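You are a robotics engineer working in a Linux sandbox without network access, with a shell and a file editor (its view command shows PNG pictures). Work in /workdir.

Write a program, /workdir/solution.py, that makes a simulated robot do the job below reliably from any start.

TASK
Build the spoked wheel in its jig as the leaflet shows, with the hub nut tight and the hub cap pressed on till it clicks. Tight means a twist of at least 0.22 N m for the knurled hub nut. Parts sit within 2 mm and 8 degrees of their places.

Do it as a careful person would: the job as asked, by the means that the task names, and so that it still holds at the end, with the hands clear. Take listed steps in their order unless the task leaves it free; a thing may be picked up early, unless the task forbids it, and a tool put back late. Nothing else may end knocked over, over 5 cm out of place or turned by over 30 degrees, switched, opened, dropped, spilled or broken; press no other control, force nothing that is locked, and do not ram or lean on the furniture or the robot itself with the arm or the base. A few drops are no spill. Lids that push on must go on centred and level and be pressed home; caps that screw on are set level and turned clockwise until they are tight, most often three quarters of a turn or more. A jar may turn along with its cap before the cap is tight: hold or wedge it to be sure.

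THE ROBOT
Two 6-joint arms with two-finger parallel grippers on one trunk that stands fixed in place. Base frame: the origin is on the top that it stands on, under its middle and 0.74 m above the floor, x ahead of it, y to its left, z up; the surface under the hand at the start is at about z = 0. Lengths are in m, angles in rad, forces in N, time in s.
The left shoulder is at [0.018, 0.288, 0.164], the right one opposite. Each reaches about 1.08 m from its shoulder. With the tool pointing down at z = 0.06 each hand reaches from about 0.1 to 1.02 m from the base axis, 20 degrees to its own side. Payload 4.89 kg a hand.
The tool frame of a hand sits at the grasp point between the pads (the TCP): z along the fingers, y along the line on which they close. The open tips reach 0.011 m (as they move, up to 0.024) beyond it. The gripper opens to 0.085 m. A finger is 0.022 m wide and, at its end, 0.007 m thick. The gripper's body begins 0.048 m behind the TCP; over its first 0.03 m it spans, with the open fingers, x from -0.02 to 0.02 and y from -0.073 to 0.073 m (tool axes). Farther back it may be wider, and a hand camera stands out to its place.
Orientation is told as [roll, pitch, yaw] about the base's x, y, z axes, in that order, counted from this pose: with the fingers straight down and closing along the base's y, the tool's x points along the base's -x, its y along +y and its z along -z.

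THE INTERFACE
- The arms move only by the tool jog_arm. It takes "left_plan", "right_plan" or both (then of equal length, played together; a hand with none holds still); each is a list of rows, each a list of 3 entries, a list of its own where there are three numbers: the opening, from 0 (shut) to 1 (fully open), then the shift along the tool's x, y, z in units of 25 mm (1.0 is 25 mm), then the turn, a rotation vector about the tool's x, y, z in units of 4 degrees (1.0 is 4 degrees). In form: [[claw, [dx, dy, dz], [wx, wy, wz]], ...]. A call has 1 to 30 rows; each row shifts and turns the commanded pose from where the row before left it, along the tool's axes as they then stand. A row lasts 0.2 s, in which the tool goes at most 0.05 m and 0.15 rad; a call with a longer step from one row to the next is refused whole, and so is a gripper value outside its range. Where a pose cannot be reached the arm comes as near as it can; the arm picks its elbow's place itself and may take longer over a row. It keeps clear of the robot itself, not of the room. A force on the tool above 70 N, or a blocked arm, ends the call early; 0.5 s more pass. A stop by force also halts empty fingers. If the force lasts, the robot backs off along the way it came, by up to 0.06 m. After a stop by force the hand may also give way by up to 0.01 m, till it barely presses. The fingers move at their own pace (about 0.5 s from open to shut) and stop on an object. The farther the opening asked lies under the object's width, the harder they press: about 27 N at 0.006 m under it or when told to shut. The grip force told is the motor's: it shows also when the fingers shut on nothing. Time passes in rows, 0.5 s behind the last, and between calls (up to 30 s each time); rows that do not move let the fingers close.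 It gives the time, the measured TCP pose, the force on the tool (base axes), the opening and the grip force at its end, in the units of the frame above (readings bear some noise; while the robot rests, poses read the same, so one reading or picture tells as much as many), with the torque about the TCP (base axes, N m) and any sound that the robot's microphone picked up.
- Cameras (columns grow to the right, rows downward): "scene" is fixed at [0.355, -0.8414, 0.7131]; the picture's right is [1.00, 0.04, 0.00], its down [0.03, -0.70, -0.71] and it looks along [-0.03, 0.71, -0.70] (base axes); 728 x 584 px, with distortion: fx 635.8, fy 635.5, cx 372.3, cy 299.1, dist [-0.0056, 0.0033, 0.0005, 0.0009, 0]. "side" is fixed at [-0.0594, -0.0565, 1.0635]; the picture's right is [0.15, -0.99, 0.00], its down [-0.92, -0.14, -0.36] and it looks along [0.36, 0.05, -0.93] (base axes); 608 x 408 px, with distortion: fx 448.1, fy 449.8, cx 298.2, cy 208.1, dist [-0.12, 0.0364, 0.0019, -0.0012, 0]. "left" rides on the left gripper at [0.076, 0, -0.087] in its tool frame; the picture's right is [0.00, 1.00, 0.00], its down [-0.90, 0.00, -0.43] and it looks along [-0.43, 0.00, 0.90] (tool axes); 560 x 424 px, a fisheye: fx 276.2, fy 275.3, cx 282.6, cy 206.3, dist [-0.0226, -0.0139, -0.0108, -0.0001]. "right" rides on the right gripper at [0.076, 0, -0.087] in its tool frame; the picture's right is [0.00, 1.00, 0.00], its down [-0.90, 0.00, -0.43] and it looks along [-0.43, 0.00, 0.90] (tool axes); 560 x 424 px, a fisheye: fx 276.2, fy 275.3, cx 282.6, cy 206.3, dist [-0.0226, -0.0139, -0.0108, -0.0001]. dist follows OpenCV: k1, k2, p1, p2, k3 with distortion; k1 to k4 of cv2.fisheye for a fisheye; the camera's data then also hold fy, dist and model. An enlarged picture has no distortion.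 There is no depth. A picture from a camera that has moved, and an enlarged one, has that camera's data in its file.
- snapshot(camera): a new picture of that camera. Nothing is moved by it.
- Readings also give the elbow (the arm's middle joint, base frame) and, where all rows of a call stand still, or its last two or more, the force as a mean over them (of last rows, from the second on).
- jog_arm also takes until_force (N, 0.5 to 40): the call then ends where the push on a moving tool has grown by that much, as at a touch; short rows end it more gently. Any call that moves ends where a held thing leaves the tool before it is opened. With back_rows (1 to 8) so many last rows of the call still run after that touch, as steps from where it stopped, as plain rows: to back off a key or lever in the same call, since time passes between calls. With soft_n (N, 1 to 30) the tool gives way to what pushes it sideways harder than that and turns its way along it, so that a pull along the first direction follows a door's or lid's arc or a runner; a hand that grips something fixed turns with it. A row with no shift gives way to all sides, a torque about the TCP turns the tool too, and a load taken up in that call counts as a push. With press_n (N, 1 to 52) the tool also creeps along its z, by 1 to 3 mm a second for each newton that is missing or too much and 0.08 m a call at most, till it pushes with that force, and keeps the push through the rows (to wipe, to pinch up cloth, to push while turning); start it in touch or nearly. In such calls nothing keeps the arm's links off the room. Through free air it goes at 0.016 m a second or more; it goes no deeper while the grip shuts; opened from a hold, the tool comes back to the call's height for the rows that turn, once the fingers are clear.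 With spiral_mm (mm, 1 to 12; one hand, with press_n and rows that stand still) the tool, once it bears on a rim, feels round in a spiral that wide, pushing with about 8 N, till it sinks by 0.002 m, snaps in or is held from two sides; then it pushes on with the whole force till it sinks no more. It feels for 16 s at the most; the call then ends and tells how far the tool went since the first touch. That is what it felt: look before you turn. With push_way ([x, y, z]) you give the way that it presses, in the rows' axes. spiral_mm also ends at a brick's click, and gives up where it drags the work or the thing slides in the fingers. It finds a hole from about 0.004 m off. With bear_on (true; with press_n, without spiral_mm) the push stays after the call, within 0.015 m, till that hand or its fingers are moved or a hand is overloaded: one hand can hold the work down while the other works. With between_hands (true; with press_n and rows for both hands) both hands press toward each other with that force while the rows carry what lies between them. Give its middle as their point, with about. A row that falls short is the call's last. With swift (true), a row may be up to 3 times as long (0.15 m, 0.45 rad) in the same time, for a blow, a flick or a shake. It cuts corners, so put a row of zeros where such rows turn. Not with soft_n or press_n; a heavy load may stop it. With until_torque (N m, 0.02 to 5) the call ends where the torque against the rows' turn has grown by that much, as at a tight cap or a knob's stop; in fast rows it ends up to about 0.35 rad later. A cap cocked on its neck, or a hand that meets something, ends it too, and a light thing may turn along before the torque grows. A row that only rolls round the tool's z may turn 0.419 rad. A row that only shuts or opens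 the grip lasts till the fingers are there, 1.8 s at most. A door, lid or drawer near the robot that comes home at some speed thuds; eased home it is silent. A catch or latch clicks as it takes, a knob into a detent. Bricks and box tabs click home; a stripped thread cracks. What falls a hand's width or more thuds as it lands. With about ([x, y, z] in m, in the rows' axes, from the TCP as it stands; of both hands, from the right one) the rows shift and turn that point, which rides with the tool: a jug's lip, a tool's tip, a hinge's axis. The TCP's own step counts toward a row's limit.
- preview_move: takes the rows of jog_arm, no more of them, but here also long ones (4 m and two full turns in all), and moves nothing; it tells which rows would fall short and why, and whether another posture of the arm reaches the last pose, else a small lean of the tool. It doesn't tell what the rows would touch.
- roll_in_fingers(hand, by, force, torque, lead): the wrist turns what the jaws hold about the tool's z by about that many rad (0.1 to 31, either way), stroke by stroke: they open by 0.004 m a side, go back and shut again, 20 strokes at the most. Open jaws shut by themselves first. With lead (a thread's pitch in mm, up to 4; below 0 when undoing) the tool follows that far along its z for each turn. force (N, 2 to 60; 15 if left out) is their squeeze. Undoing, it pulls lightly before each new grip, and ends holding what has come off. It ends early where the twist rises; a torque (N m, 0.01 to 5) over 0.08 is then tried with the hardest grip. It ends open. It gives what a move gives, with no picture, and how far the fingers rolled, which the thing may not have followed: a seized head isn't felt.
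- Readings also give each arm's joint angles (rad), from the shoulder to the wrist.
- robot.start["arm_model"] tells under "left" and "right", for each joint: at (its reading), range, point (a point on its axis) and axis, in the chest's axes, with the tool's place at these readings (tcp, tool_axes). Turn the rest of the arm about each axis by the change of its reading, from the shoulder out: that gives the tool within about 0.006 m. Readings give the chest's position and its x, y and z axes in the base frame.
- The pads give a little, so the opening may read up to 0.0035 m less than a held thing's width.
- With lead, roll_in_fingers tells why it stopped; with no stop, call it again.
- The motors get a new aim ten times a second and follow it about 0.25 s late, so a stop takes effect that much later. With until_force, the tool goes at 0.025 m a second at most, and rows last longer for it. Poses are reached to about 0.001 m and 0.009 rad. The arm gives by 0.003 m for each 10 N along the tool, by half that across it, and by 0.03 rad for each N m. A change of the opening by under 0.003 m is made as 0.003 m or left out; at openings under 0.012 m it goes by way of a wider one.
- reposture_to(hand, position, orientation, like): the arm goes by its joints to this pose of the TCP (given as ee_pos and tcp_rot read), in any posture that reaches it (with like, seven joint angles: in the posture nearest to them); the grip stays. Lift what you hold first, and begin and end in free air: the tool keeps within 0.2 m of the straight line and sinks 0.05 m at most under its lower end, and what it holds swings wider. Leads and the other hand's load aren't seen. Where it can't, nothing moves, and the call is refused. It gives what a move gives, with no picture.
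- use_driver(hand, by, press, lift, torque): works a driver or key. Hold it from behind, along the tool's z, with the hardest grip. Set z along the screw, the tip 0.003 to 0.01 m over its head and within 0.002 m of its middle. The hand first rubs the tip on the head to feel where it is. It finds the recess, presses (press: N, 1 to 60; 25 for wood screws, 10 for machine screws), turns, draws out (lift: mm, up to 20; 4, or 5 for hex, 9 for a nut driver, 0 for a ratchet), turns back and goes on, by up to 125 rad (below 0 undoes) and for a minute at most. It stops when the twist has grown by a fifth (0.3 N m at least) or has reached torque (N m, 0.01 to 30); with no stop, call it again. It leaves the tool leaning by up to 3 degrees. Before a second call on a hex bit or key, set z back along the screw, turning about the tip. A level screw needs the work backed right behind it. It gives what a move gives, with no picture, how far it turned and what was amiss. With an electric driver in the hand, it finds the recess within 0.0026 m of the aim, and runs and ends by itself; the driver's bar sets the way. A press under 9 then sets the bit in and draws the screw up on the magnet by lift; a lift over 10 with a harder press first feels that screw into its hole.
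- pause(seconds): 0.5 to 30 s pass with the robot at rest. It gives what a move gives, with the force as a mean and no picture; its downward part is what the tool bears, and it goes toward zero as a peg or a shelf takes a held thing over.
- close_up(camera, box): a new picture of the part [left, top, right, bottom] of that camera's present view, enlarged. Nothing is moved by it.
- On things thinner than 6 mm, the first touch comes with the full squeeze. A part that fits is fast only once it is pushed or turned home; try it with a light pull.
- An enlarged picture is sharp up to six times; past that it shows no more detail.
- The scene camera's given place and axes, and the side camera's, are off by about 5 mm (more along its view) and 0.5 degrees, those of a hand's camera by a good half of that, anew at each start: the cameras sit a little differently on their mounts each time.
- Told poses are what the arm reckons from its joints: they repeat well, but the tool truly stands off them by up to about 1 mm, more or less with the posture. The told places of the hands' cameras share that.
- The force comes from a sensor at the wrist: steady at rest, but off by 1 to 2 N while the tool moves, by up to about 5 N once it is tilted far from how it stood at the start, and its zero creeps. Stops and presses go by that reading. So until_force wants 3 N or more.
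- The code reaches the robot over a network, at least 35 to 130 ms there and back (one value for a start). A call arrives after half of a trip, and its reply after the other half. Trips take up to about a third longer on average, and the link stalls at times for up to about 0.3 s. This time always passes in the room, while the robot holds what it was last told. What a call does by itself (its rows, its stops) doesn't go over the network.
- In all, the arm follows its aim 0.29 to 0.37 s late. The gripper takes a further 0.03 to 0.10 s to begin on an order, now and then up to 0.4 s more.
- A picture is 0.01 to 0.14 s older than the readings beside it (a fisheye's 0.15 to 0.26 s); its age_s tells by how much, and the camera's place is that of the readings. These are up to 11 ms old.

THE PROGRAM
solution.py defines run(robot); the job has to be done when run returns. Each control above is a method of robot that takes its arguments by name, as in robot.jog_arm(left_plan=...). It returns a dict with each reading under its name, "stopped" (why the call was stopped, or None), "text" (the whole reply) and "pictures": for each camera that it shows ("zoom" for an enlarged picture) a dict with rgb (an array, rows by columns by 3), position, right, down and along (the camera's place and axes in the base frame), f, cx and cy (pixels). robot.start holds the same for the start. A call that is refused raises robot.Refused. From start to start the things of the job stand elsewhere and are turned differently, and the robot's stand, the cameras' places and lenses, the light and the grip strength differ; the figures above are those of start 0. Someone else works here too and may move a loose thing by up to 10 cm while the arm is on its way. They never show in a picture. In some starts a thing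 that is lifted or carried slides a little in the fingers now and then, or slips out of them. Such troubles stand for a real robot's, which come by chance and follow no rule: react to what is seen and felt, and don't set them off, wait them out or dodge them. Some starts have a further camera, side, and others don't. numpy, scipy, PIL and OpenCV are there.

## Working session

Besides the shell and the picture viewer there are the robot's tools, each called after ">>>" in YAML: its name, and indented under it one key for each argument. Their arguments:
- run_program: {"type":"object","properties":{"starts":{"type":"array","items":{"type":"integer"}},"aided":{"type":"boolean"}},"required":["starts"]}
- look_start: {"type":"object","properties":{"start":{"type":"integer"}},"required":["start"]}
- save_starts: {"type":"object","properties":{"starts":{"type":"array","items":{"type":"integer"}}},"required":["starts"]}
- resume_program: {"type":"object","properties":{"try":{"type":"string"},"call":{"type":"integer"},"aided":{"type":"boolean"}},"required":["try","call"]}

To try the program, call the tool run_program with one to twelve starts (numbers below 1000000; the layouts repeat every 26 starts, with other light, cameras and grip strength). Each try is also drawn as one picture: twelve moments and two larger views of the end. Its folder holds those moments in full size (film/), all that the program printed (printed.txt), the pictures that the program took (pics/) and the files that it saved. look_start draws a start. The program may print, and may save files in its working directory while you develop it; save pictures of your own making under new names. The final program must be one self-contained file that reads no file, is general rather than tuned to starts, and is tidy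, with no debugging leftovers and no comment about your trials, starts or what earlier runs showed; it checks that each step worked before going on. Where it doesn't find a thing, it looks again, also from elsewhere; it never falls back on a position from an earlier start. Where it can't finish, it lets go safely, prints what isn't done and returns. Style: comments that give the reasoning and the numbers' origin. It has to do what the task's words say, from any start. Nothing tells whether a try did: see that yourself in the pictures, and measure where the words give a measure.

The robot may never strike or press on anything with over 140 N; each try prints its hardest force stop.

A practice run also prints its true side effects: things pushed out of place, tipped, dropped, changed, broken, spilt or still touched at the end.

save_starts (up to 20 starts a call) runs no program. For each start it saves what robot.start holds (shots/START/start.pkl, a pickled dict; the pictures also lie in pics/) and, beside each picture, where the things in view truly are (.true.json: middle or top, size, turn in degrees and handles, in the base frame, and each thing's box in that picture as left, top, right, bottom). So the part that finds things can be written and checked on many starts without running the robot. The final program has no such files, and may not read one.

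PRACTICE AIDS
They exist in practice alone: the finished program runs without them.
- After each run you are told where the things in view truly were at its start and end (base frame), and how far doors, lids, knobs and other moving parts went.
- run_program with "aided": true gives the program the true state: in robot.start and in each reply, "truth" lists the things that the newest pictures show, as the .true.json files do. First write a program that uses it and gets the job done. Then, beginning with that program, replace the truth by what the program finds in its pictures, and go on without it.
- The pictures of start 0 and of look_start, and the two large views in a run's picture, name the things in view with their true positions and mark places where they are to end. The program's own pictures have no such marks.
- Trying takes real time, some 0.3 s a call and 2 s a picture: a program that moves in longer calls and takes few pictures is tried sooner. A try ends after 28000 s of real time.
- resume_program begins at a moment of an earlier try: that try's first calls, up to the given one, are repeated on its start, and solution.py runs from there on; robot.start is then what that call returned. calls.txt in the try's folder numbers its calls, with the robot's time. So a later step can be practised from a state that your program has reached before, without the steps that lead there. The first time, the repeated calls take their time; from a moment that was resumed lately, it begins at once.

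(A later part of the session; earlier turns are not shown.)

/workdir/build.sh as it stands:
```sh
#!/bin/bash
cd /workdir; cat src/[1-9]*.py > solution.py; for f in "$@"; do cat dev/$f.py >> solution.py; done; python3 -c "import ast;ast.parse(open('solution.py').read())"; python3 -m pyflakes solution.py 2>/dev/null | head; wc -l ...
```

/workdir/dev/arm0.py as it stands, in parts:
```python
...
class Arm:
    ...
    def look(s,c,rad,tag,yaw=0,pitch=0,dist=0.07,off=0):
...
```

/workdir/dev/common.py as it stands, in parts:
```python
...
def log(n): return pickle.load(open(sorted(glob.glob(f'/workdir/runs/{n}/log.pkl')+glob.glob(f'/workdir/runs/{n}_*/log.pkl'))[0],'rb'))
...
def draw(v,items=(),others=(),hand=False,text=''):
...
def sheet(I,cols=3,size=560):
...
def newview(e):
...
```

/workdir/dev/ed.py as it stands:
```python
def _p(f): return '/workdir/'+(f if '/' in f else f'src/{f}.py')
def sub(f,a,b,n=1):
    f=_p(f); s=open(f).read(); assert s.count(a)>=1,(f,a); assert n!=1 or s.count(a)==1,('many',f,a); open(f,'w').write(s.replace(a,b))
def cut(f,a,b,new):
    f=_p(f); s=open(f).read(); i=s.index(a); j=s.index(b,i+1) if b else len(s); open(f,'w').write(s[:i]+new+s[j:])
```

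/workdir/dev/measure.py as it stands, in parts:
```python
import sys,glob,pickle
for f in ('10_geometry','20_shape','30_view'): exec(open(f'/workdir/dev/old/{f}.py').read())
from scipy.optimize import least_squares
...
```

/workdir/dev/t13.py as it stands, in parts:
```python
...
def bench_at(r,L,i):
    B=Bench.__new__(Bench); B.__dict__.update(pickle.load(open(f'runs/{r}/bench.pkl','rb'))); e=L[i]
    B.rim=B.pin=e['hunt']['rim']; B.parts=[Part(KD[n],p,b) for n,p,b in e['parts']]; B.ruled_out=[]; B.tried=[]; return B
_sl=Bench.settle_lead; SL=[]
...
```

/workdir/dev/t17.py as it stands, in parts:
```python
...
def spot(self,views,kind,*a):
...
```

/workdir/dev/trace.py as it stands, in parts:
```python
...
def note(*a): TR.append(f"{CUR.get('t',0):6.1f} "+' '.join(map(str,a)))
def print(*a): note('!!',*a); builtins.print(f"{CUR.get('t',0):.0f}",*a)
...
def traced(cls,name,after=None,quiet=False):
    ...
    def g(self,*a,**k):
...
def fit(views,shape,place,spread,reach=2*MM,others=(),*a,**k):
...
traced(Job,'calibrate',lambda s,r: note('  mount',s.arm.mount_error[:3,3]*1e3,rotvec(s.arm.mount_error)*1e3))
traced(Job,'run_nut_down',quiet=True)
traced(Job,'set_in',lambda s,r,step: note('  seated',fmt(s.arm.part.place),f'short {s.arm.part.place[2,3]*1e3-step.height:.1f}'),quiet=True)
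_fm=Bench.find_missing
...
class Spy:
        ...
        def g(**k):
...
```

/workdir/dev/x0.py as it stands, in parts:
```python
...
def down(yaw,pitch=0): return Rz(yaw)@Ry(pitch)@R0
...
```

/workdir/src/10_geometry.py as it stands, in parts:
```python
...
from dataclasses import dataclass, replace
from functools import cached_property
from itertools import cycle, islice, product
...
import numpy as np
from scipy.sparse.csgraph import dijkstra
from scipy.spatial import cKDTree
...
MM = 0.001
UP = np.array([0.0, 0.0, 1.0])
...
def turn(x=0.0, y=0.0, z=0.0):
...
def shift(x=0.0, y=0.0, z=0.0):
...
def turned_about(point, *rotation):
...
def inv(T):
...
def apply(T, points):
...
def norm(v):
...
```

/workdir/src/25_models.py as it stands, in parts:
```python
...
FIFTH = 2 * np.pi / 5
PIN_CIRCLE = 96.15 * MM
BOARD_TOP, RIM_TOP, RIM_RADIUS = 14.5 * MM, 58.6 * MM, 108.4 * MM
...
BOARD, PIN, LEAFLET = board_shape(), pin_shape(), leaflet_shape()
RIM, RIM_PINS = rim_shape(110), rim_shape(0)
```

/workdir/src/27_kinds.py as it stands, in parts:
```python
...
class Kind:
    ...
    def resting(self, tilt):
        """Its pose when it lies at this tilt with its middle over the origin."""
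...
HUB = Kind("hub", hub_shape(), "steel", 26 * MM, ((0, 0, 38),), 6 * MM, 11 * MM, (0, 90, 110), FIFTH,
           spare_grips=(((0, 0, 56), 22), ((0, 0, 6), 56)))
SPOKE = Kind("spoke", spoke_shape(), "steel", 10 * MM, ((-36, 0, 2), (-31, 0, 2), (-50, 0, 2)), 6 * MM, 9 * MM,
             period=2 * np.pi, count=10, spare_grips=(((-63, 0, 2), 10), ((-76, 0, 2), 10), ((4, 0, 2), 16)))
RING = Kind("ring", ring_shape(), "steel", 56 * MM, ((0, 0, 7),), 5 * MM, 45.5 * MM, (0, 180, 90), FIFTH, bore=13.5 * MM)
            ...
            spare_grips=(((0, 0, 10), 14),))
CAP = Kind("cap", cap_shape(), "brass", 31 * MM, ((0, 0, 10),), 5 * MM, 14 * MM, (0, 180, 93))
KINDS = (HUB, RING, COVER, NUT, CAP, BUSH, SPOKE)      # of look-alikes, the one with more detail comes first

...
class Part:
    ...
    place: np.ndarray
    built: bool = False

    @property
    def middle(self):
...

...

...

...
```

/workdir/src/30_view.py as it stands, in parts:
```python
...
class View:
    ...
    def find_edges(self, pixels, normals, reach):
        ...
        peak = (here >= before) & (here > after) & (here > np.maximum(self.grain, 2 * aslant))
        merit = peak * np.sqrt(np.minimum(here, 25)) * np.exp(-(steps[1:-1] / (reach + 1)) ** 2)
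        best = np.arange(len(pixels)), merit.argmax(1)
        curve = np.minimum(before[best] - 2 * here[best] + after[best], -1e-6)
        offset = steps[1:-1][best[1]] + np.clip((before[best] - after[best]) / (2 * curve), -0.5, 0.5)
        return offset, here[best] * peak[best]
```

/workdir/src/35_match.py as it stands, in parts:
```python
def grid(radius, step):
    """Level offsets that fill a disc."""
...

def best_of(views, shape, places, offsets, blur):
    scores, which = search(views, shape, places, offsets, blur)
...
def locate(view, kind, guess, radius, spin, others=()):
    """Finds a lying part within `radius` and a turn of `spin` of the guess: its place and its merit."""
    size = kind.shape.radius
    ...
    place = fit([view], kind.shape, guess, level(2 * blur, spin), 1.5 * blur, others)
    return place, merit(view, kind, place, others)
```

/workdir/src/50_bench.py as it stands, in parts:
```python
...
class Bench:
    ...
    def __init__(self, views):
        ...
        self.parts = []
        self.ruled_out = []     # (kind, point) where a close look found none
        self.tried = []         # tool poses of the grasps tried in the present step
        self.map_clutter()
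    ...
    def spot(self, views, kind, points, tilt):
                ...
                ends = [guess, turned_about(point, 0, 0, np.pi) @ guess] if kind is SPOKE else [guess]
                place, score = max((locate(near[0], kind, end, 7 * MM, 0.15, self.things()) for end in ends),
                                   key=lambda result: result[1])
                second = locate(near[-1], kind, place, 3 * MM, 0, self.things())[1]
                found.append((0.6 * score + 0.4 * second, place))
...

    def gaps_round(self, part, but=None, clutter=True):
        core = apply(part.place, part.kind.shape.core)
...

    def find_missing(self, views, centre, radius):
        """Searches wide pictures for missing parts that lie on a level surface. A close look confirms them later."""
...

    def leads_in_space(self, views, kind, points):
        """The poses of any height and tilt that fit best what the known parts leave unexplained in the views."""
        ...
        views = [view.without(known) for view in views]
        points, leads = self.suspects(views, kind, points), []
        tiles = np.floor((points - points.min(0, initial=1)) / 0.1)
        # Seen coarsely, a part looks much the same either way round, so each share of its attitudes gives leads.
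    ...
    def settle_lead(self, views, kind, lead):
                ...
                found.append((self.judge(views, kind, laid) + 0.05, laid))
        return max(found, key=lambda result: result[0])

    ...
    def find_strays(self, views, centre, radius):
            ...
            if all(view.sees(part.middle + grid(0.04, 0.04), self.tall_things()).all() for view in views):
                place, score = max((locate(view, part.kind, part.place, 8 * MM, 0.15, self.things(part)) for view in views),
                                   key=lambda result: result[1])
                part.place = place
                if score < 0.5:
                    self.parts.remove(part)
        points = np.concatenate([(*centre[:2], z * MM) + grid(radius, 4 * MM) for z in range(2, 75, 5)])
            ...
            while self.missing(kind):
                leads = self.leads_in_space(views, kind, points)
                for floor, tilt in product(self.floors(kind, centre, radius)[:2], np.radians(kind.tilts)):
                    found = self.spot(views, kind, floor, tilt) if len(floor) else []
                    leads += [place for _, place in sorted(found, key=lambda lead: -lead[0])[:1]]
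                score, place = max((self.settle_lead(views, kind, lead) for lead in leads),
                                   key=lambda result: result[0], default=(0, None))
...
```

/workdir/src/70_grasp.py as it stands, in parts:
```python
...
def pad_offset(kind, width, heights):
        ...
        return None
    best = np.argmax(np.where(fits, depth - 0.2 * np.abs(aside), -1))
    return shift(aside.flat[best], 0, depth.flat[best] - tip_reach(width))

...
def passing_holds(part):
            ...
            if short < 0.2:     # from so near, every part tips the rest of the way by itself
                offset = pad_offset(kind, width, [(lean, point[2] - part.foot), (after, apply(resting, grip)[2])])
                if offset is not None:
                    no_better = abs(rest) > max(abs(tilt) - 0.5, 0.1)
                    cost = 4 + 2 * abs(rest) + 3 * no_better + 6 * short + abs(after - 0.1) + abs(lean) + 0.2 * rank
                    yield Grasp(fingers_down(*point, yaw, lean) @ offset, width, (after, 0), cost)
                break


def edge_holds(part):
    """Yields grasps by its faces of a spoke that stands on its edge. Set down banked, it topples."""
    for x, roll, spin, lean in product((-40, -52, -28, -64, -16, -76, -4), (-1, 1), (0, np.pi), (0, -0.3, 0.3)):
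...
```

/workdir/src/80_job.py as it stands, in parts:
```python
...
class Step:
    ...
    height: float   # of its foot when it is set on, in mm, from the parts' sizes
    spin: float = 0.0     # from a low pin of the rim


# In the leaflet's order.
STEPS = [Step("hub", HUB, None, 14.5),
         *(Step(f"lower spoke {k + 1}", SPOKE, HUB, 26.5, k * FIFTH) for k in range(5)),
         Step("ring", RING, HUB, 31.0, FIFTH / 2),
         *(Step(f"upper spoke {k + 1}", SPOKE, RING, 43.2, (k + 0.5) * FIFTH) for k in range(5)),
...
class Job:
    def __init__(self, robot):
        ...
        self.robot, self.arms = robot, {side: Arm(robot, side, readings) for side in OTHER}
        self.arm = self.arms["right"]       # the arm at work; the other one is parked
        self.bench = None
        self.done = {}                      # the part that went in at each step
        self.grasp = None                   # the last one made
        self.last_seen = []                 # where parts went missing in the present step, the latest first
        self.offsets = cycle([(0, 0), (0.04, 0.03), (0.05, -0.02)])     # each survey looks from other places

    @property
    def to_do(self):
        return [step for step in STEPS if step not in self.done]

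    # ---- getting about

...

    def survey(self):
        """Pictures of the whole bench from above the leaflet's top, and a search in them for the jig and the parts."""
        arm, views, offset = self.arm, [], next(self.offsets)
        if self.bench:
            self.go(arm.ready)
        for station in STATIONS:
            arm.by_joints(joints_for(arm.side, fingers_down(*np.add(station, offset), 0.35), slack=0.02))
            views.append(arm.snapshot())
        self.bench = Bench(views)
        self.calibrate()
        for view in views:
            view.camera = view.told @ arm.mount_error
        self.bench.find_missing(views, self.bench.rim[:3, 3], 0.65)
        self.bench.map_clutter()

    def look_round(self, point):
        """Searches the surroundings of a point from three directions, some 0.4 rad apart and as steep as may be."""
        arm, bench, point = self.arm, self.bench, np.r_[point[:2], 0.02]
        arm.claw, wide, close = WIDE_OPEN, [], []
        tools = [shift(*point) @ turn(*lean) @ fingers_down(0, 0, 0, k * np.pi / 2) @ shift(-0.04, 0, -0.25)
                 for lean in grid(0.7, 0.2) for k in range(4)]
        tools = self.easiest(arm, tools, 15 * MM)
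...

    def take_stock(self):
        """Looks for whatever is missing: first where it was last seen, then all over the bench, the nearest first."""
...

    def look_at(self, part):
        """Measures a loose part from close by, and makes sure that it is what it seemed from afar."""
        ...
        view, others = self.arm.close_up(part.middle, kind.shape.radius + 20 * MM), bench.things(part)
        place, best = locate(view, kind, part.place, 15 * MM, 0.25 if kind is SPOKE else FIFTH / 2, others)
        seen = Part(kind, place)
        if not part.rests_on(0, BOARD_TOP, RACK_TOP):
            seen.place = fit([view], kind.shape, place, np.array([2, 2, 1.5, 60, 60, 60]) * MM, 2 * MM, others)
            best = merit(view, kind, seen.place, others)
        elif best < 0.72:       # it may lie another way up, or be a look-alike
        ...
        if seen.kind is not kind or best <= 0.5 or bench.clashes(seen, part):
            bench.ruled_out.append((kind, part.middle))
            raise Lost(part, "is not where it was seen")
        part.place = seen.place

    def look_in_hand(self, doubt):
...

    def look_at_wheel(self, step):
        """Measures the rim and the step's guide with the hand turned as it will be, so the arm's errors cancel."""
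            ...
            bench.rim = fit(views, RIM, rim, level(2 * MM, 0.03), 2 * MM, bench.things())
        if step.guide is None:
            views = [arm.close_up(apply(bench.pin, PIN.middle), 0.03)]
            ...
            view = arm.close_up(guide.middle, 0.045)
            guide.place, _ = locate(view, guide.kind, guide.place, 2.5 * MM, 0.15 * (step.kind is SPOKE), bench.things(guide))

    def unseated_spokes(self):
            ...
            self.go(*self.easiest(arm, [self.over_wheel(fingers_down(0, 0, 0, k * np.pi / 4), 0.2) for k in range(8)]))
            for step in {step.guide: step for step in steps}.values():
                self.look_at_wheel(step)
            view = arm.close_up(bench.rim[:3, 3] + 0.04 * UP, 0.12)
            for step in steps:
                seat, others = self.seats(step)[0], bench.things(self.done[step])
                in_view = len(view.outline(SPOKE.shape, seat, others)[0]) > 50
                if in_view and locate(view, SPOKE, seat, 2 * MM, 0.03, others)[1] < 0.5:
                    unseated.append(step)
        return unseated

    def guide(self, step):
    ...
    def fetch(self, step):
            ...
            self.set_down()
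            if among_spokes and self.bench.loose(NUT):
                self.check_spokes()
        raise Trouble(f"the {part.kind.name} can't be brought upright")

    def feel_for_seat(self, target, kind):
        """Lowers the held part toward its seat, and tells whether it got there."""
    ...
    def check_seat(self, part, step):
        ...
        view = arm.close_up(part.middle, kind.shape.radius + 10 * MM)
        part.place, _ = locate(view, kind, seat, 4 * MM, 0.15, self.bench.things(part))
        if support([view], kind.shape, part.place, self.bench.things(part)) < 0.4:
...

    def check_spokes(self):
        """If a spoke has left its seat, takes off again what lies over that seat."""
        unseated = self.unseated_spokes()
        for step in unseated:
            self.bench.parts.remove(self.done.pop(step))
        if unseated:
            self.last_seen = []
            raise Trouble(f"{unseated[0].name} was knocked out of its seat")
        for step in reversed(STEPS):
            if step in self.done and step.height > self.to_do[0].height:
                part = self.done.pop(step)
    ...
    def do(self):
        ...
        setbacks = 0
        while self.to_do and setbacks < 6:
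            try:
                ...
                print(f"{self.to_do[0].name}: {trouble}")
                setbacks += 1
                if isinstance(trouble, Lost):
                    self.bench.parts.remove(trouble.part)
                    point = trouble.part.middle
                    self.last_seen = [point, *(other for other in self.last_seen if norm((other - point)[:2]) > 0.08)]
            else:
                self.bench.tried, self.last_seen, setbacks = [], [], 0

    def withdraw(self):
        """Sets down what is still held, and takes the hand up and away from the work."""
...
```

View /workdir/view/s.jpg

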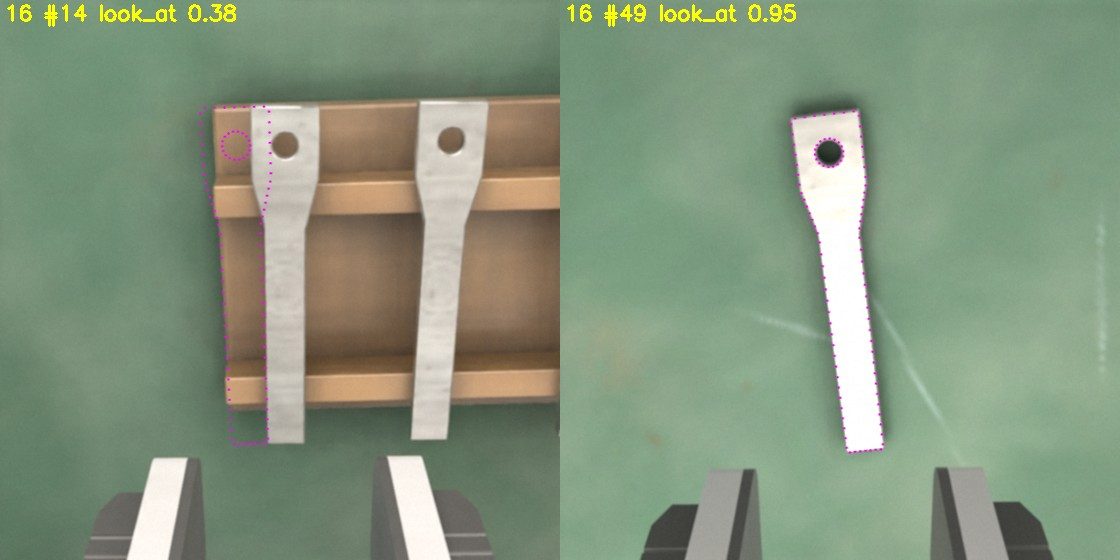

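```bash
cd /workdir; cat > /tmp/e17.py <<'EOF'
exec(open('/workdir/dev/ed.py').read())
sub('10_geometry','from functools import cached_property','from functools import cached_property, partial')
sub('10_geometry','from scipy.sparse','from scipy.optimize import linear_sum_assignment\nfrom scipy.sparse')
sub('27_kinds','''    built: bool = False
''','''    built: bool = False
    guessed: bool = False       # seen only from afar so far
''')
# --- look-alikes are shared out together
cut('50_bench','    def find_missing(','    def leads_in_space','''    def leads_on_floors(self, views, kind, centre, radius):
        """Parts of a kind that wide pictures seem to show, each with its merit over the least that is worth a look."""
        floors = self.floors(kind, centre, radius)
        leads, sure = [], 0.7 if kind is SPOKE else 0.45     # an empty rack looks a little like spokes
        for floor, tilt in product(floors[::-1] if kind is SPOKE else floors, np.radians(kind.tilts)):
            # The way that parts are laid out comes first; the others are tried while doubt remains.
            if sum(score > sure for score, _ in leads) < self.missing(kind) and len(floor):
                likely = 0.75 if leads else 1.0
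                for score, place in self.spot(views, kind, floor, tilt):
                    part = Part(kind, place, guessed=True)
                    if self.unclaimed(kind, part.middle) and not self.clashes(part):
                        leads.append((likely * score, part))
        return [(score - sure + 0.23, part) for score, part in leads if score > sure - 0.23]

    def find_missing(self, views, centre, radius):
        """Searches wide pictures for missing parts that lie on a level surface. A close look confirms them later."""
        leads = [lead for kind in KINDS for lead in self.leads_on_floors(views, kind, centre, radius)]
        leads.sort(key=lambda lead: -lead[0])
        wanted = [kind for kind in KINDS for _ in range(self.missing(kind))]
        # Look-alikes compete for the same sites, so the sites are shared out among all kinds at once.
        sites = [next(k for k, (_, other) in enumerate(leads) if norm((other.middle - part.middle)[:2]) < 20 * MM)
                 for _, part in leads]
        table, parts = np.zeros((len(wanted), len(leads))), {}
        for (score, part), site in zip(leads[::-1], sites[::-1]):
            table[[kind is part.kind for kind in wanted], site], parts[part.kind, site] = score, part
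        for row, site in zip(*linear_sum_assignment(table, maximize=True)):
            if table[row, site] > 0 and not self.clashes(parts[wanted[row], site]):
                self.parts.append(parts[wanted[row], site])

''')
sub('50_bench','''        self.ruled_out = []     # (kind, point) where a close look found none
''','''        self.lost = []          # parts as they lay when they went missing
        self.ruled_out = []     # (kind, point) where a close look found none
''')
sub('50_bench','''                leads = self.leads_in_space(views, kind, points)
''','''                leads = self.leads_in_space(views, kind, points)
                leads += [part.place for part in self.lost[-3:] if part.kind is kind]
''')
sub('27_kinds','''KINDS = (HUB, RING, COVER, NUT, CAP, BUSH, SPOKE)      # of look-alikes, the one with more detail comes first''','''KINDS = (HUB, RING, COVER, NUT, CAP, BUSH, SPOKE)''')
# --- searching
sub('80_job','''        self.last_seen = []                 # where parts went missing in the present step, the latest first
''','''        self.searches = []                  # those still to be made for what is missing
''')
cut('80_job','    def survey(','    def look_round','''    def survey(self):
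        """Pictures of the whole bench from above the leaflet's top, and a search in them for the jig and the parts."""
        arm, views, offset = self.arms["right"], [], next(self.offsets)
        if arm.calibrated:
            self.use(arm.side)
        if self.bench:
            arm.claw = WIDE_OPEN
            self.go(arm.ready)
        for station in STATIONS:
            arm.by_joints(joints_for(arm.side, fingers_down(*np.add(station, offset), 0.35), slack=0.02))
            views.append(arm.snapshot())
        if not arm.calibrated:
            self.bench = Bench(views)
            self.calibrate()
        for view in views:
            view.camera = view.told @ arm.mount_error
        self.bench.find_missing(views, self.bench.rim[:3, 3], 0.65)
        if not self.bench.lost:
            self.bench.map_clutter()

''')
cut('80_job','    def take_stock(','    def look_at(','''    def plan_search(self, point):
        """A missing part is sought where it was last seen, then from high above, then place by place."""
        points = self.bench.rim[:3, 3] + grid(0.61, 0.2)
        points = points[(read_map(self.bench.to_tall, points) > 0) & (points[:, 0] > 0)]
        self.searches = [partial(self.look_round, p) for p in (point, *sorted(points, key=lambda p: norm(p - point)))]
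        self.searches.insert(1, self.survey)

    def take_stock(self):
        """Goes on searching till every part is accounted for."""
        if not self.arms["right"].calibrated:
            self.survey()
        if self.bench.incomplete and not self.searches:
            self.plan_search(self.bench.rim[:3, 3])
        while self.bench.incomplete and self.searches:
            with suppress(NoWay):
                self.searches.pop(0)()

    def lose(self, part):
        """Forgets a part's place. After a mere guess that proved wrong, the search goes on where it left off."""
        self.bench.parts.remove(part)
        self.bench.lost.append(part)
        if not (part.guessed and self.searches):
            self.plan_search(part.middle)

''')
sub('50_bench','''    def gaps_round(self''','''    @property
    def incomplete(self):
        return any(self.missing(kind) for kind in KINDS)

    def gaps_round(self''')
sub('80_job','''        place, best = locate(view, kind, part.place, 15 * MM, 0.25 if kind is SPOKE else FIFTH / 2, others)
''','''        spin = 0.25 if kind is SPOKE else FIFTH / 2
        place, best = max((locate(view, kind, part.place, radius * MM, spin, others) for radius in (5, 15)),
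                          key=lambda result: result[1])
''')
sub('80_job','''        part.place = seen.place
''','''        part.place, part.guessed = seen.place, False
''')
cut('80_job','''                setbacks += 1
''','''    def withdraw''','''                setbacks += 1
                if isinstance(trouble, Lost):
                    self.lose(trouble.part)
            else:
                self.bench.tried, self.searches, setbacks = [], [], 0

''')
sub('80_job','setbacks < 6','setbacks < 10')
# --- spokes knocked out
sub('80_job','''    spin: float = 0.0     # from a low pin of the rim
''','''    spin: float = 0.0     # from a low pin of the rim

    @property
    def place(self):
        """Where its part sits, in the rim's axes, with no play."""
        return turn(z=self.spin) @ shift(PIN_CIRCLE * (self.kind is SPOKE), 0, self.height * MM)
''')
cut('80_job','''            for step in {step.guide''','''        return unseated''','''            view = arm.close_up(bench.rim[:3, 3] + 0.04 * UP, 0.12)
            self.measure_rim(view)
            for step in steps:
                seat, others = bench.rim @ step.place, bench.things(self.done[step])
                in_view = len(view.outline(SPOKE.shape, seat, others)[0]) > 50
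                if in_view and locate(view, SPOKE, seat, 2.5 * MM, 0.05, others)[1] < 0.5:
                    unseated.append(step)
''')
cut('80_job','    def look_at_wheel(','''        if step.guide is None''','''    def measure_rim(self, view):
        """The rim lies loose between the jig's stops, so it may have turned a little."""
        turned = [self.bench.rim @ turn(z=a) for a in np.linspace(-0.1, 0.1, 21)]
        rim = best_of([view], RIM_PINS, turned, grid(0, 1), MM)
        self.bench.rim = fit([view], RIM, rim, level(2 * MM, 0.03), 2 * MM, self.bench.things())

    def look_at_wheel(self, step):
        """Measures the rim and the step's guide with the hand turned as it will be, so the arm's errors cancel."""
        arm, bench = self.arm, self.bench
        if step.kind.period:
            self.measure_rim(arm.close_up(bench.rim[:3, 3] + 0.04 * UP, 0.12))
''')
cut('80_job','    def check_spokes(','''        for step in reversed''','''    def check_spokes(self):
        """Makes sure which spokes are in their seats, and takes off again what lies over an empty one."""
        for step in self.unseated_spokes():
            self.lose(self.done.pop(step))
        if self.bench.missing(SPOKE):
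            self.take_stock()
        for step, part in product(self.to_do, self.bench.loose(SPOKE)):
            if step.kind is SPOKE and apart(SPOKE.shape, part.place, self.bench.rim @ step.place) < 3 * MM:
                self.done[step], part.built = part, True
''')
sub('80_job','''            if among_spokes and self.bench.loose(NUT):
                self.check_spokes()
''','''            if among_spokes and self.bench.loose(NUT):
                self.check_spokes()
            if step is not self.to_do[0]:
                raise Trouble("it was knocked out of its seat")
''')
# --- deeper grips on spokes
cut('70_grasp','''                offset = pad_offset(kind, width, [(lean, point''','''                break''','''                no_better = abs(rest) > max(abs(tilt) - 0.5, 0.1)
                cost = 4 + 2 * abs(rest) + 3 * no_better + 6 * short + abs(after - 0.1) + abs(lean) + 0.2 * rank
                # A thin spoke is held better by fingertips that pass it, though it then falls a little when set down.
                for k, more in enumerate((5 * MM, 2.5 * MM, 0) if kind is SPOKE else (0,)):
                    heights = [(lean, point[2] - part.foot + more), (after, apply(resting, grip)[2] + more)]
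                    if (offset := pad_offset(kind, width, heights)) is not None:
                        yield Grasp(fingers_down(*point, yaw, lean) @ offset, width, (after, 0), cost + 0.7 * k ** 2)
''')
sub('80_job','''        arm = self.arm
        if arm.touch(grasp.tool) and norm((arm.tool - grasp.tool)[:3, 3]) > 2.5 * MM:
''','''        arm = self.arm
        # A spoke is too thin to trust the reckoned height, so the fingertips go on till they touch what it lies on.
        farther = 3.5 * MM * (part.kind is SPOKE and part.rests_on(0, BOARD_TOP))
        if arm.touch(shift(z=-farther) @ grasp.tool, force=4) and (inv(arm.tool) @ grasp.tool)[2, 3] > 2.5 * MM:
''')
sub('dev/trace.py','''traced(Job,'run_nut_down',quiet=True)''','''traced(Job,'run_nut_down',quiet=True)
traced(Job,'close_on',lambda s,r,p,g: r and note('  close_on',r,'op',s.arm.read('opening'),g.width,g.opening,g.set_down,'tips in part',apply(inv(p.place)@s.arm.tool,(0,0,tip_reach(g.width)))*1e3),quiet=True)''')
EOF
python3 /tmp/e17.py; ./build.sh trace drops; (python3 dev/t17.py 027_start15 027_start16 027_start18 027_start19 027_start20 027_start2 026_start18 026_start19  > /tmp/c.txt 2>&1 &); python3 dev/t17.py 025_start12 025_start14 025_start2 025_start23 021_start8 021_start24;  python3 dev/t13.py 027_start15:55 2>&1 | tail -1; cat /tmp/c.txt
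```

```text
2184 solution.py
025_start12 16 [] 48 spokes [0.65 0.65 0.66] others [0.68 0.69 0.88 0.87 0.43 0.78]
025_start14 16 [] 30 spokes [0.82 0.83 0.85] others [0.62 0.7  0.74 0.87 0.52 0.91]
025_start2 16 [] 35 spokes [0.75 0.8  0.81] others [0.59 0.66 0.81 0.85 0.37 0.87]
025_start23 16 [] 47 spokes [0.66 0.74 0.78] others [0.66 0.62 0.76 0.91 0.45 0.35]
021_start8 16 [] 42 spokes [0.62 0.62 0.64] others [0.6  0.74 0.8  0.55 0.54 0.74]
021_start24 16 [] 49 spokes [0.69 0.82 0.84] others [0.57 0.71 0.78 0.79 0.36 0.57]
AttributeError: 'Bench' object has no attribute 'lost'. Did you mean: 'loose'?
027_start15 16 [] 31 spokes [0.85 0.86 0.86] others [0.61 0.74 0.94 0.9  0.5  0.74]
027_start16 16 [] 30 spokes [0.75 0.78 0.78] others [0.55 0.71 0.7  0.91 0.47 0.56]
027_start18 16 [('cap', array([ 0.567, -0.385,  0.012]), np.float64(3.1))] 46 spokes [0.67 0.69 0.7 ] others [0.48 0.69 0.7  0.88 0.36 0.86]
027_start19 16 [] 35 spokes [0.74 0.8  0.82] others [0.49 0.71 0.73 0.85 0.24 0.76]
027_start20 16 [] 30 spokes [0.73 0.8  0.84] others [0.67 0.64 0.82 0.93 0.54 0.52]
027_start2 16 [] 43 spokes [0.69 0.78 0.79] others [0.59 0.65 0.79 0.84 0.5  0.89]
026_start18 16 [('cap', array([ 0.566, -0.386,  0.012]), np.float64(3.1))] 47 spokes [0.61 0.67 0.69] others [0.51 0.66 0.7  0.86 0.33 0.88]
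```

```bash
cd /workdir; sed -i 's/B.ruled_out=\[\]; B.tried=\[\]/B.ruled_out=[]; B.tried=[]; B.lost=[]/' dev/t13.py; cat > dev/t18.py <<'EOF'
import sys; a=sys.argv[1:]; sys.argv=['x']; __name__='x'
exec(open('dev/t13.py').read())
# why is the true pose not among the leads?  RUN idx idx_of_hunt_with_pose
r=a[0]; L=log(r); i=int(a[1]); e=L[i]; B=bench_at(r,L,i); V=[newview(L[k]) for k in(i,i+2,i+4)]
n,P=L[int(a[2])]['found'][0]; K=KD[n]; s,P=B.settle_lead(V,K,P); print('true',s); m=Part(K,P).middle
known=[(p.kind.shape,p.place) for p in B.parts]+[(LEAFLET,B.leaflet@shift(-8*MM))]; W=[v.without(known) for v in V]
print('share',[float(w.share(K.material,m[None],K.width)[0]) for w in W],'score',search(W,K.shape,[P],grid(0,1),2.5*MM)[0])
pts=np.concatenate([(*e['hunt']['centre'][:2],z*MM)+grid(.14,4*MM) for z in range(2,75,5)]); S=B.suspects(W,K,pts); print(len(S),norm(S-m).min())
LD=B.leads_in_space(V,K,pts); print([(round(float(search(W,K.shape,[p],grid(0,1),2.5*MM)[0][0]),2),round(norm(Part(K,p).middle-m)*1e3)) for p in LD])
im=[draw(V[0],[(K.shape,P)]),draw(V[0],[(K.shape,p) for p in LD])]; x=draw(V[0]); x[:W[0].blank.shape[0],:W[0].blank.shape[1]][W[0].materials[K.material]&~W[0].blank]=(255,0,0); sheet(im+[x],3,500)
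EOF
python3 dev/t18.py 027_start15 55 46
```

```text
true 0.9305476051624253
share [1.0, 0.9644970297813416, 1.0] score [0.49]
1301 0.0006512101671403597
[(0.62, 48), (0.6, 50), (0.53, 60), (0.56, 62), (0.47, 82), (0.48, 75), (0.45, 80), (0.46, 88), (0.61, 60), (0.57, 65), (0.58, 56), (0.59, 63), (0.65, 59), (0.67, 65), (0.63, 63), (0.53, 54), (0.59, 78), (0.43, 54), (0.55, 80), (0.55, 88), (0.64, 51), (0.65, 54), (0.66, 49), (0.65, 78)]
```

View /workdir/view/s.jpg

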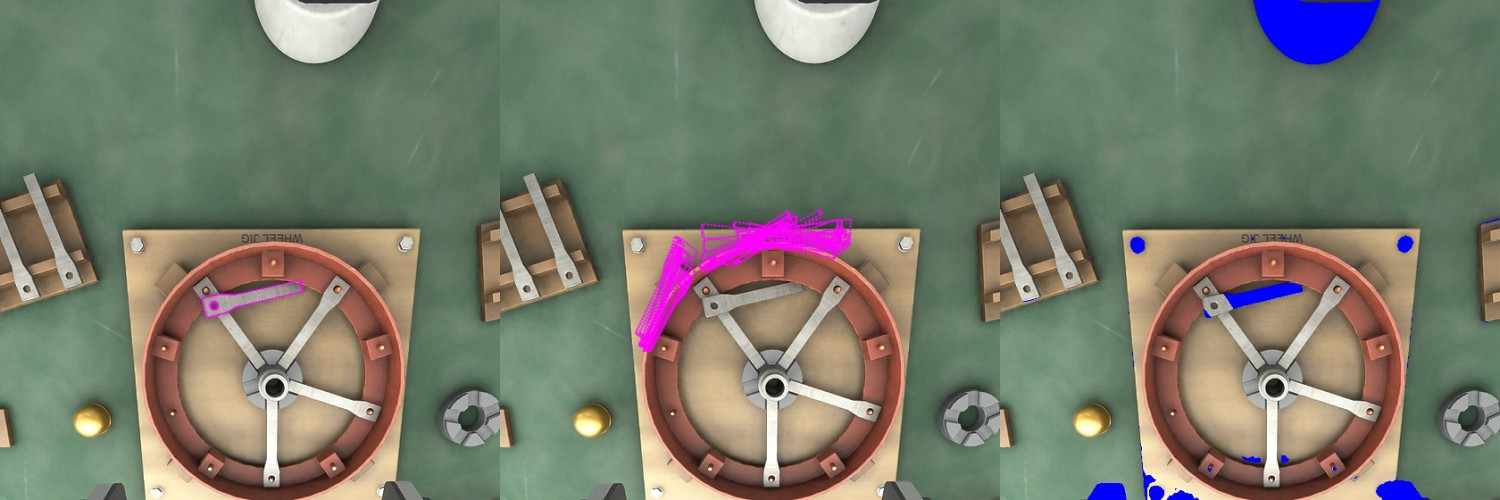

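```bash
cd /workdir; cat > /tmp/e18.py <<'EOF'
exec(open('/workdir/dev/ed.py').read())
sub('50_bench','''        points, leads = self.suspects(views, kind, points), []
''','''        shares = [view.share(kind.material, points, kind.width) * view.sees(points) for view in views]
        points, leads = points[np.median(shares, axis=0) > 0.22], []      # on its edge, a spoke fills a third
''')
EOF
python3 /tmp/e18.py; (python3 dev/t13.py 027_start15:36,46,55 026_start16:35 026_start19:36 027_start20:74,84 025_start2:78 026_start20:128  > /tmp/a.txt 2>&1 &) ; python3 dev/t13.py 027_start16:16,40,84,117,148 027_start2 025_start23:28 025_start21:89 2>&1 | cut -c1-200; cut -c1-200 /tmp/a.txt
```

```text
027_start16 16 42s [(0.95, 4), (0.94, 2), (0.62, 19), (0.52, 32), (0.43, 27), (0.39, 36)] spoke [256. 289.  21.] [ 1.  0. -1.] 0 
027_start16 40 30s [(0.79, 87), (0.74, 89), (0.53, 88), (0.5, 89), (0.41, 89), (0.41, 89)] spoke [341. -45.  33.] [ 1. -0. -2.] 84 
027_start16 84 37s [(0.9, 6), (0.57, 19), (0.48, 18), (0.4, 24), (0.39, 30), (0.33, 8)] spoke [256. -67.  33.] [ 0.  1. -1.] 7 
027_start16 117 32s [(0.82, 15), (0.81, 16), (0.81, 16), (0.19, 0), (0.0, 24), (0.0, 11)] spoke [312.  24.  41.] [ 0. -0. -0.] 164 
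027_start16 148 26s [(0.75, 88), (0.59, 89), (0.58, 88), (0.52, 88), (0.41, 88), (0.4, 88)] spoke [353. -51.  33.] [ 1.  1. -0.] 94 
027_start2 31 28s [(0.48, 24), (0.46, 16), (0.36, 32), (0.14, 0), (0.1, 86), (0.08, 31)] 
027_start2 37 24s [(0.82, 15), (0.79, 17), (0.78, 17), (0.31, 86), (0.3, 87), (0.07, 24)] spoke [333.  -2.  29.] [ 0. -0. -1.] 19 
027_start2 60 28s [(0.78, 0), (0.78, 0), (0.78, 0), (0.68, 180), (0.37, 172), (0.22, 90)] ring [431. 276.   8.] [0. 0. 0.] 0 
027_start2 95 27s [(0.87, 15), (0.44, 31), (0.43, 8), (0.4, 15), (0.29, 82), (0.26, 0)] spoke [346. -81.  39.] [ 0.  1. -1.] 14 
027_start2 117 13s [(0.71, 1), (0.7, 2), (0.33, 31), (0.28, 0), (0.16, 68), (0.16, 72)] cover [371. -39.  35.] [ 1. -0. -1.] 0 
027_start2 144 14s [(0.96, 0), (0.96, 0), (0.96, 0), (0.28, 49), (0.25, 22), (0.07, 90)] nut [  87. -187.    6.] [ 0.  1. -0.] 0 
027_start2 155 63s [(0.88, 0), (0.87, 2), (0.87, 2), (0.87, 1), (0.86, 0), (0.46, 17)] spoke [247. -34.  46.] [ 1. -0. -0.] 0 spoke [289.  23.  45.] [ 1. -0. -1.] 0 
027_start2 166 66s [(0.89, 0), (0.89, 0), (0.89, 0), (0.88, 0), (0.86, 1), (0.86, 1)] spoke [355. -70.  45.] [ 0.  0. -1.] 0 spoke [288. -92.  44.] [ 0. -0. -2.] 0 
027_start2 187 27s [(0.86, 1), (0.86, 1), (0.85, 1), (0.84, 0), (0.44, 17), (0.32, 30)] spoke [355.   0.  45.] [ 0.  0. -1.] 0 
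025_start23 28 19s [(0.77, 83), (0.74, 83), (0.73, 83), (0.46, 83), (0.36, 180), (0.34, 98)] bush [ 369. -195.    9.] None None 
025_start21 89 15s [(0.82, 0), (0.79, 0), (0.57, 180), (0.5, 25), (0.38, 147), (0.28, 93)] cap [ 474. -441.   10.] None None 
027_start15 36 35s [(0.94, 12), (0.94, 12), (0.16, 35), (0.13, 86), (0.06, 77), (0.05, 0)] spoke [233. -51.  28.] [-1. -0.  1.] 13 
027_start15 46 29s [(0.94, 13), (0.92, 14), (0.61, 0), (0.14, 0), (0.14, 86), (0.14, 89)] spoke [233. -51.  26.] [-0.  0. -1.] 13 
027_start15 55 31s [(0.94, 13), (0.15, 0), (0.12, 84), (0.05, 0), (0.05, 0), (0.02, 21)] spoke [233. -51.  26.] [-0. -0. -1.] 13 
026_start16 35 30s [(0.74, 78), (0.72, 78), (0.72, 78), (0.71, 78), (0.48, 87), (0.4, 78)] spoke [342. -18.  32.] [ 0. -0. -0.] 79 
026_start19 36 43s [(0.75, 80), (0.73, 80), (0.45, 79), (0.41, 88), (0.38, 81), (0.36, 0)] spoke [254. -48.  32.] [-1. -0.  0.] 85 
027_start20 74 35s [(0.91, 3), (0.9, 4), (0.68, 17), (0.64, 10), (0.59, 0), (0.32, 31)] spoke [329.  33.  33.] [-0. -0.  0.] 0 
027_start20 84 32s [(0.93, 3), (0.54, 17), (0.5, 34), (0.38, 18), (0.37, 36), (0.2, 25)] spoke [329.  41.  33.] [-0.  0. -0.] 0 
025_start2 78 13s [(0.67, 2), (0.63, 5), (0.43, 12), (0.38, 29), (0.24, 78), (0.15, 64)] cover [370. -29.  35.] None None 
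026_start20 128 10s [(0.88, 38), (0.88, 38), (0.44, 58), (0.36, 66), (0.32, 88), (0.31, 0)] nut [313. -97.  31.] [-0. -0. -1.] 143 
```

```bash
cd /workdir; cat > /tmp/e19.py <<'EOF'
exec(open('/workdir/dev/ed.py').read())
cut('50_bench','''                score, place = max((self.settle_lead''','''                if score < 0.5:
                    break''','''                score, place = best(self.settle_lead(views, kind, lead) for lead in leads)
                if 0.3 < score < 0.85:      # height and tilt show least from above, so a fit can be stuck in them
                    middle = apply(place, kind.shape.middle)
                    leads = [shift(z=z * MM) @ turned_about(middle, *tilt * place[:3, 1]) @ place
                             for z in (-8, 0, 8) for tilt in (-0.3, -0.15, 0, 0.15, 0.3)]
                    score, place = best([(score, place), *(self.settle_lead(views, kind, lead) for lead in leads)])
''')
sub('50_bench','return max(found, key=lambda result: result[0])','return best(found)')
sub('35_match','''def grid(radius''','''def best(results):
    """The best of some (merit, place)."""
    return max(results, key=lambda result: result[0], default=(0.0, None))


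def grid(radius''')
# locate returns (merit, place) like the rest
sub('35_match','''of the guess: its place and its merit.''','''of the guess: (merit, place).''')
sub('35_match','return place, merit(view, kind, place, others)','return merit(view, kind, place, others), place')
sub('50_bench','''                place, score = max((locate(near[0], kind, end, 7 * MM, 0.15, self.things()) for end in ends),
                                   key=lambda result: result[1])
                second = locate(near[-1], kind, place, 3 * MM, 0, self.things())[1]''','''                score, place = best(locate(near[0], kind, end, 7 * MM, 0.15, self.things()) for end in ends)
                second, _ = locate(near[-1], kind, place, 3 * MM, 0, self.things())''')
sub('50_bench','''                place, score = max((locate(view, part.kind, part.place, 8 * MM, 0.15, self.things(part)) for view in views),
                                   key=lambda result: result[1])
                part.place = place
''','''                others = self.things(part)
                score, part.place = best(locate(view, part.kind, part.place, 8 * MM, 0.15, others) for view in views)
''')
sub('80_job','''        place, best = max((locate(view, kind, part.place, radius * MM, spin, others) for radius in (5, 15)),
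                          key=lambda result: result[1])
''','''        score, place = best(locate(view, kind, part.place, radius * MM, spin, others) for radius in (5, 15))
''')
cut('80_job','''            best = merit(view''','''            bench.ruled_out.append((kind''','''            score = merit(view, kind, seen.place, others)
        elif score < 0.72:      # it may lie another way up, or be a look-alike
            found = [(score + 0.08, seen)]
            for other in (kind, *{HUB: [RING], RING: [COVER]}.get(kind, [])):
                for tilt in np.radians(other.tilts if other is kind else [0]):
                    guess = shift(*part.middle[:2], part.foot) @ other.resting(tilt)
                    score, place = locate(view, other, guess, 18 * MM, np.pi, others)
                    found.append((score, Part(other, place)))
            score, seen = best(found)
        if seen.kind is not kind and score > 0.5:
            bench.parts = [other for other in bench.parts if other.kind is not seen.kind] + [seen]
        if seen.kind is not kind or score <= 0.5 or bench.clashes(seen, part):
''')
sub('80_job','guide.place, _ = locate','_, guide.place = locate')
sub('80_job','0.05, others)[1] < 0.5','0.05, others)[0] < 0.5')
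sub('80_job','part.place, _ = locate','_, part.place = locate')
sub('35_match','def best_of','def best_match')
for f in('35_match','50_bench','80_job'): sub(f,'best_of(','best_match(',0)
sub('30_view','''        merit = peak *''','''        worth = peak *''')
sub('30_view','''        best = np.arange(len(pixels)), merit.argmax(1)
        curve = np.minimum(before[best] - 2 * here[best] + after[best], -1e-6)
        offset = steps[1:-1][best[1]] + np.clip((before[best] - after[best]) / (2 * curve), -0.5, 0.5)
        return offset, here[best] * peak[best]''','''        top = np.arange(len(pixels)), worth.argmax(1)
        curve = np.minimum(before[top] - 2 * here[top] + after[top], -1e-6)
        offset = steps[1:-1][top[1]] + np.clip((before[top] - after[top]) / (2 * curve), -0.5, 0.5)
        return offset, here[top] * peak[top]''')
sub('70_grasp','''    best = np.argmax(np.where(fits, depth - 0.2 * np.abs(aside), -1))
    return shift(aside.flat[best], 0, depth.flat[best] - tip_reach(width))''','''    deepest = np.argmax(np.where(fits, depth - 0.2 * np.abs(aside), -1))
    return shift(aside.flat[deepest], 0, depth.flat[deepest] - tip_reach(width))''')
EOF
python3 /tmp/e19.py; ./build.sh trace drops; grep -n "locate(" src/*.py | cut -c1-150; (python3 dev/t13.py 026_start19:36 027_start16:148 027_start2:117 > /tmp/a.txt 2>&1 &); python3 dev/t13.py 027_start2:31,37 027_start16:117 | cut -c1-200; cut -c1-200 /tmp/a.txt
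```

```text
2191 solution.py
src/35_match.py:119:def locate(view, kind, guess, radius, spin, others=()):
src/50_bench.py:170:                score, place = best(locate(near[0], kind, end, 7 * MM, 0.15, self.things()) for end in ends)
src/50_bench.py:171:                second, _ = locate(near[-1], kind, place, 3 * MM, 0, self.things())
src/50_bench.py:291:                score, part.place = best(locate(view, part.kind, part.place, 8 * MM, 0.15, others) for view in views)
src/80_job.py:211:        score, place = best(locate(view, kind, part.place, radius * MM, spin, others) for radius in (5, 15))
src/80_job.py:221:                    score, place = locate(view, other, guess, 18 * MM, np.pi, others)
src/80_job.py:264:            _, guide.place = locate(view, guide.kind, guide.place, 2.5 * MM, 0.15 * (step.kind is SPOKE), bench.things(guide))
src/80_job.py:278:                if in_view and locate(view, SPOKE, seat, 2.5 * MM, 0.05, others)[0] < 0.5:
src/80_job.py:475:        _, part.place = locate(view, kind, seat, 4 * MM, 0.15, self.bench.things(part))
027_start2 31 37s [(0.84, 17), (0.84, 17), (0.84, 17), (0.84, 17), (0.84, 17), (0.84, 17)] spoke [333.  -2.  29.] [ 0.  0. -1.] 19 
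027_start2 37 34s [(0.82, 15), (0.8, 18), (0.8, 18), (0.79, 18), (0.79, 18), (0.79, 18)] spoke [333.  -2.  29.] [ 0. -0. -1.] 19 
027_start16 117 43s [(0.82, 15), (0.82, 16), (0.82, 16), (0.82, 16), (0.82, 16), (0.82, 16)] spoke [312.  24.  41.] [ 0. -0. -0.] 164 
026_start19 36 52s [(0.76, 79), (0.75, 79), (0.75, 80), (0.74, 80), (0.73, 80), (0.45, 79)] spoke [254. -48.  32.] [-1. -0.  0.] 85 
027_start16 148 36s [(0.75, 88), (0.75, 88), (0.66, 87), (0.59, 89), (0.58, 88), (0.52, 88)] spoke [353. -51.  33.] [ 1.  1. -0.] 94 
027_start2 117 23s [(0.71, 1), (0.71, 1), (0.71, 2), (0.71, 1), (0.71, 1), (0.71, 2)] cover [371. -39.  35.] [ 1. -0. -1.] 0 
```

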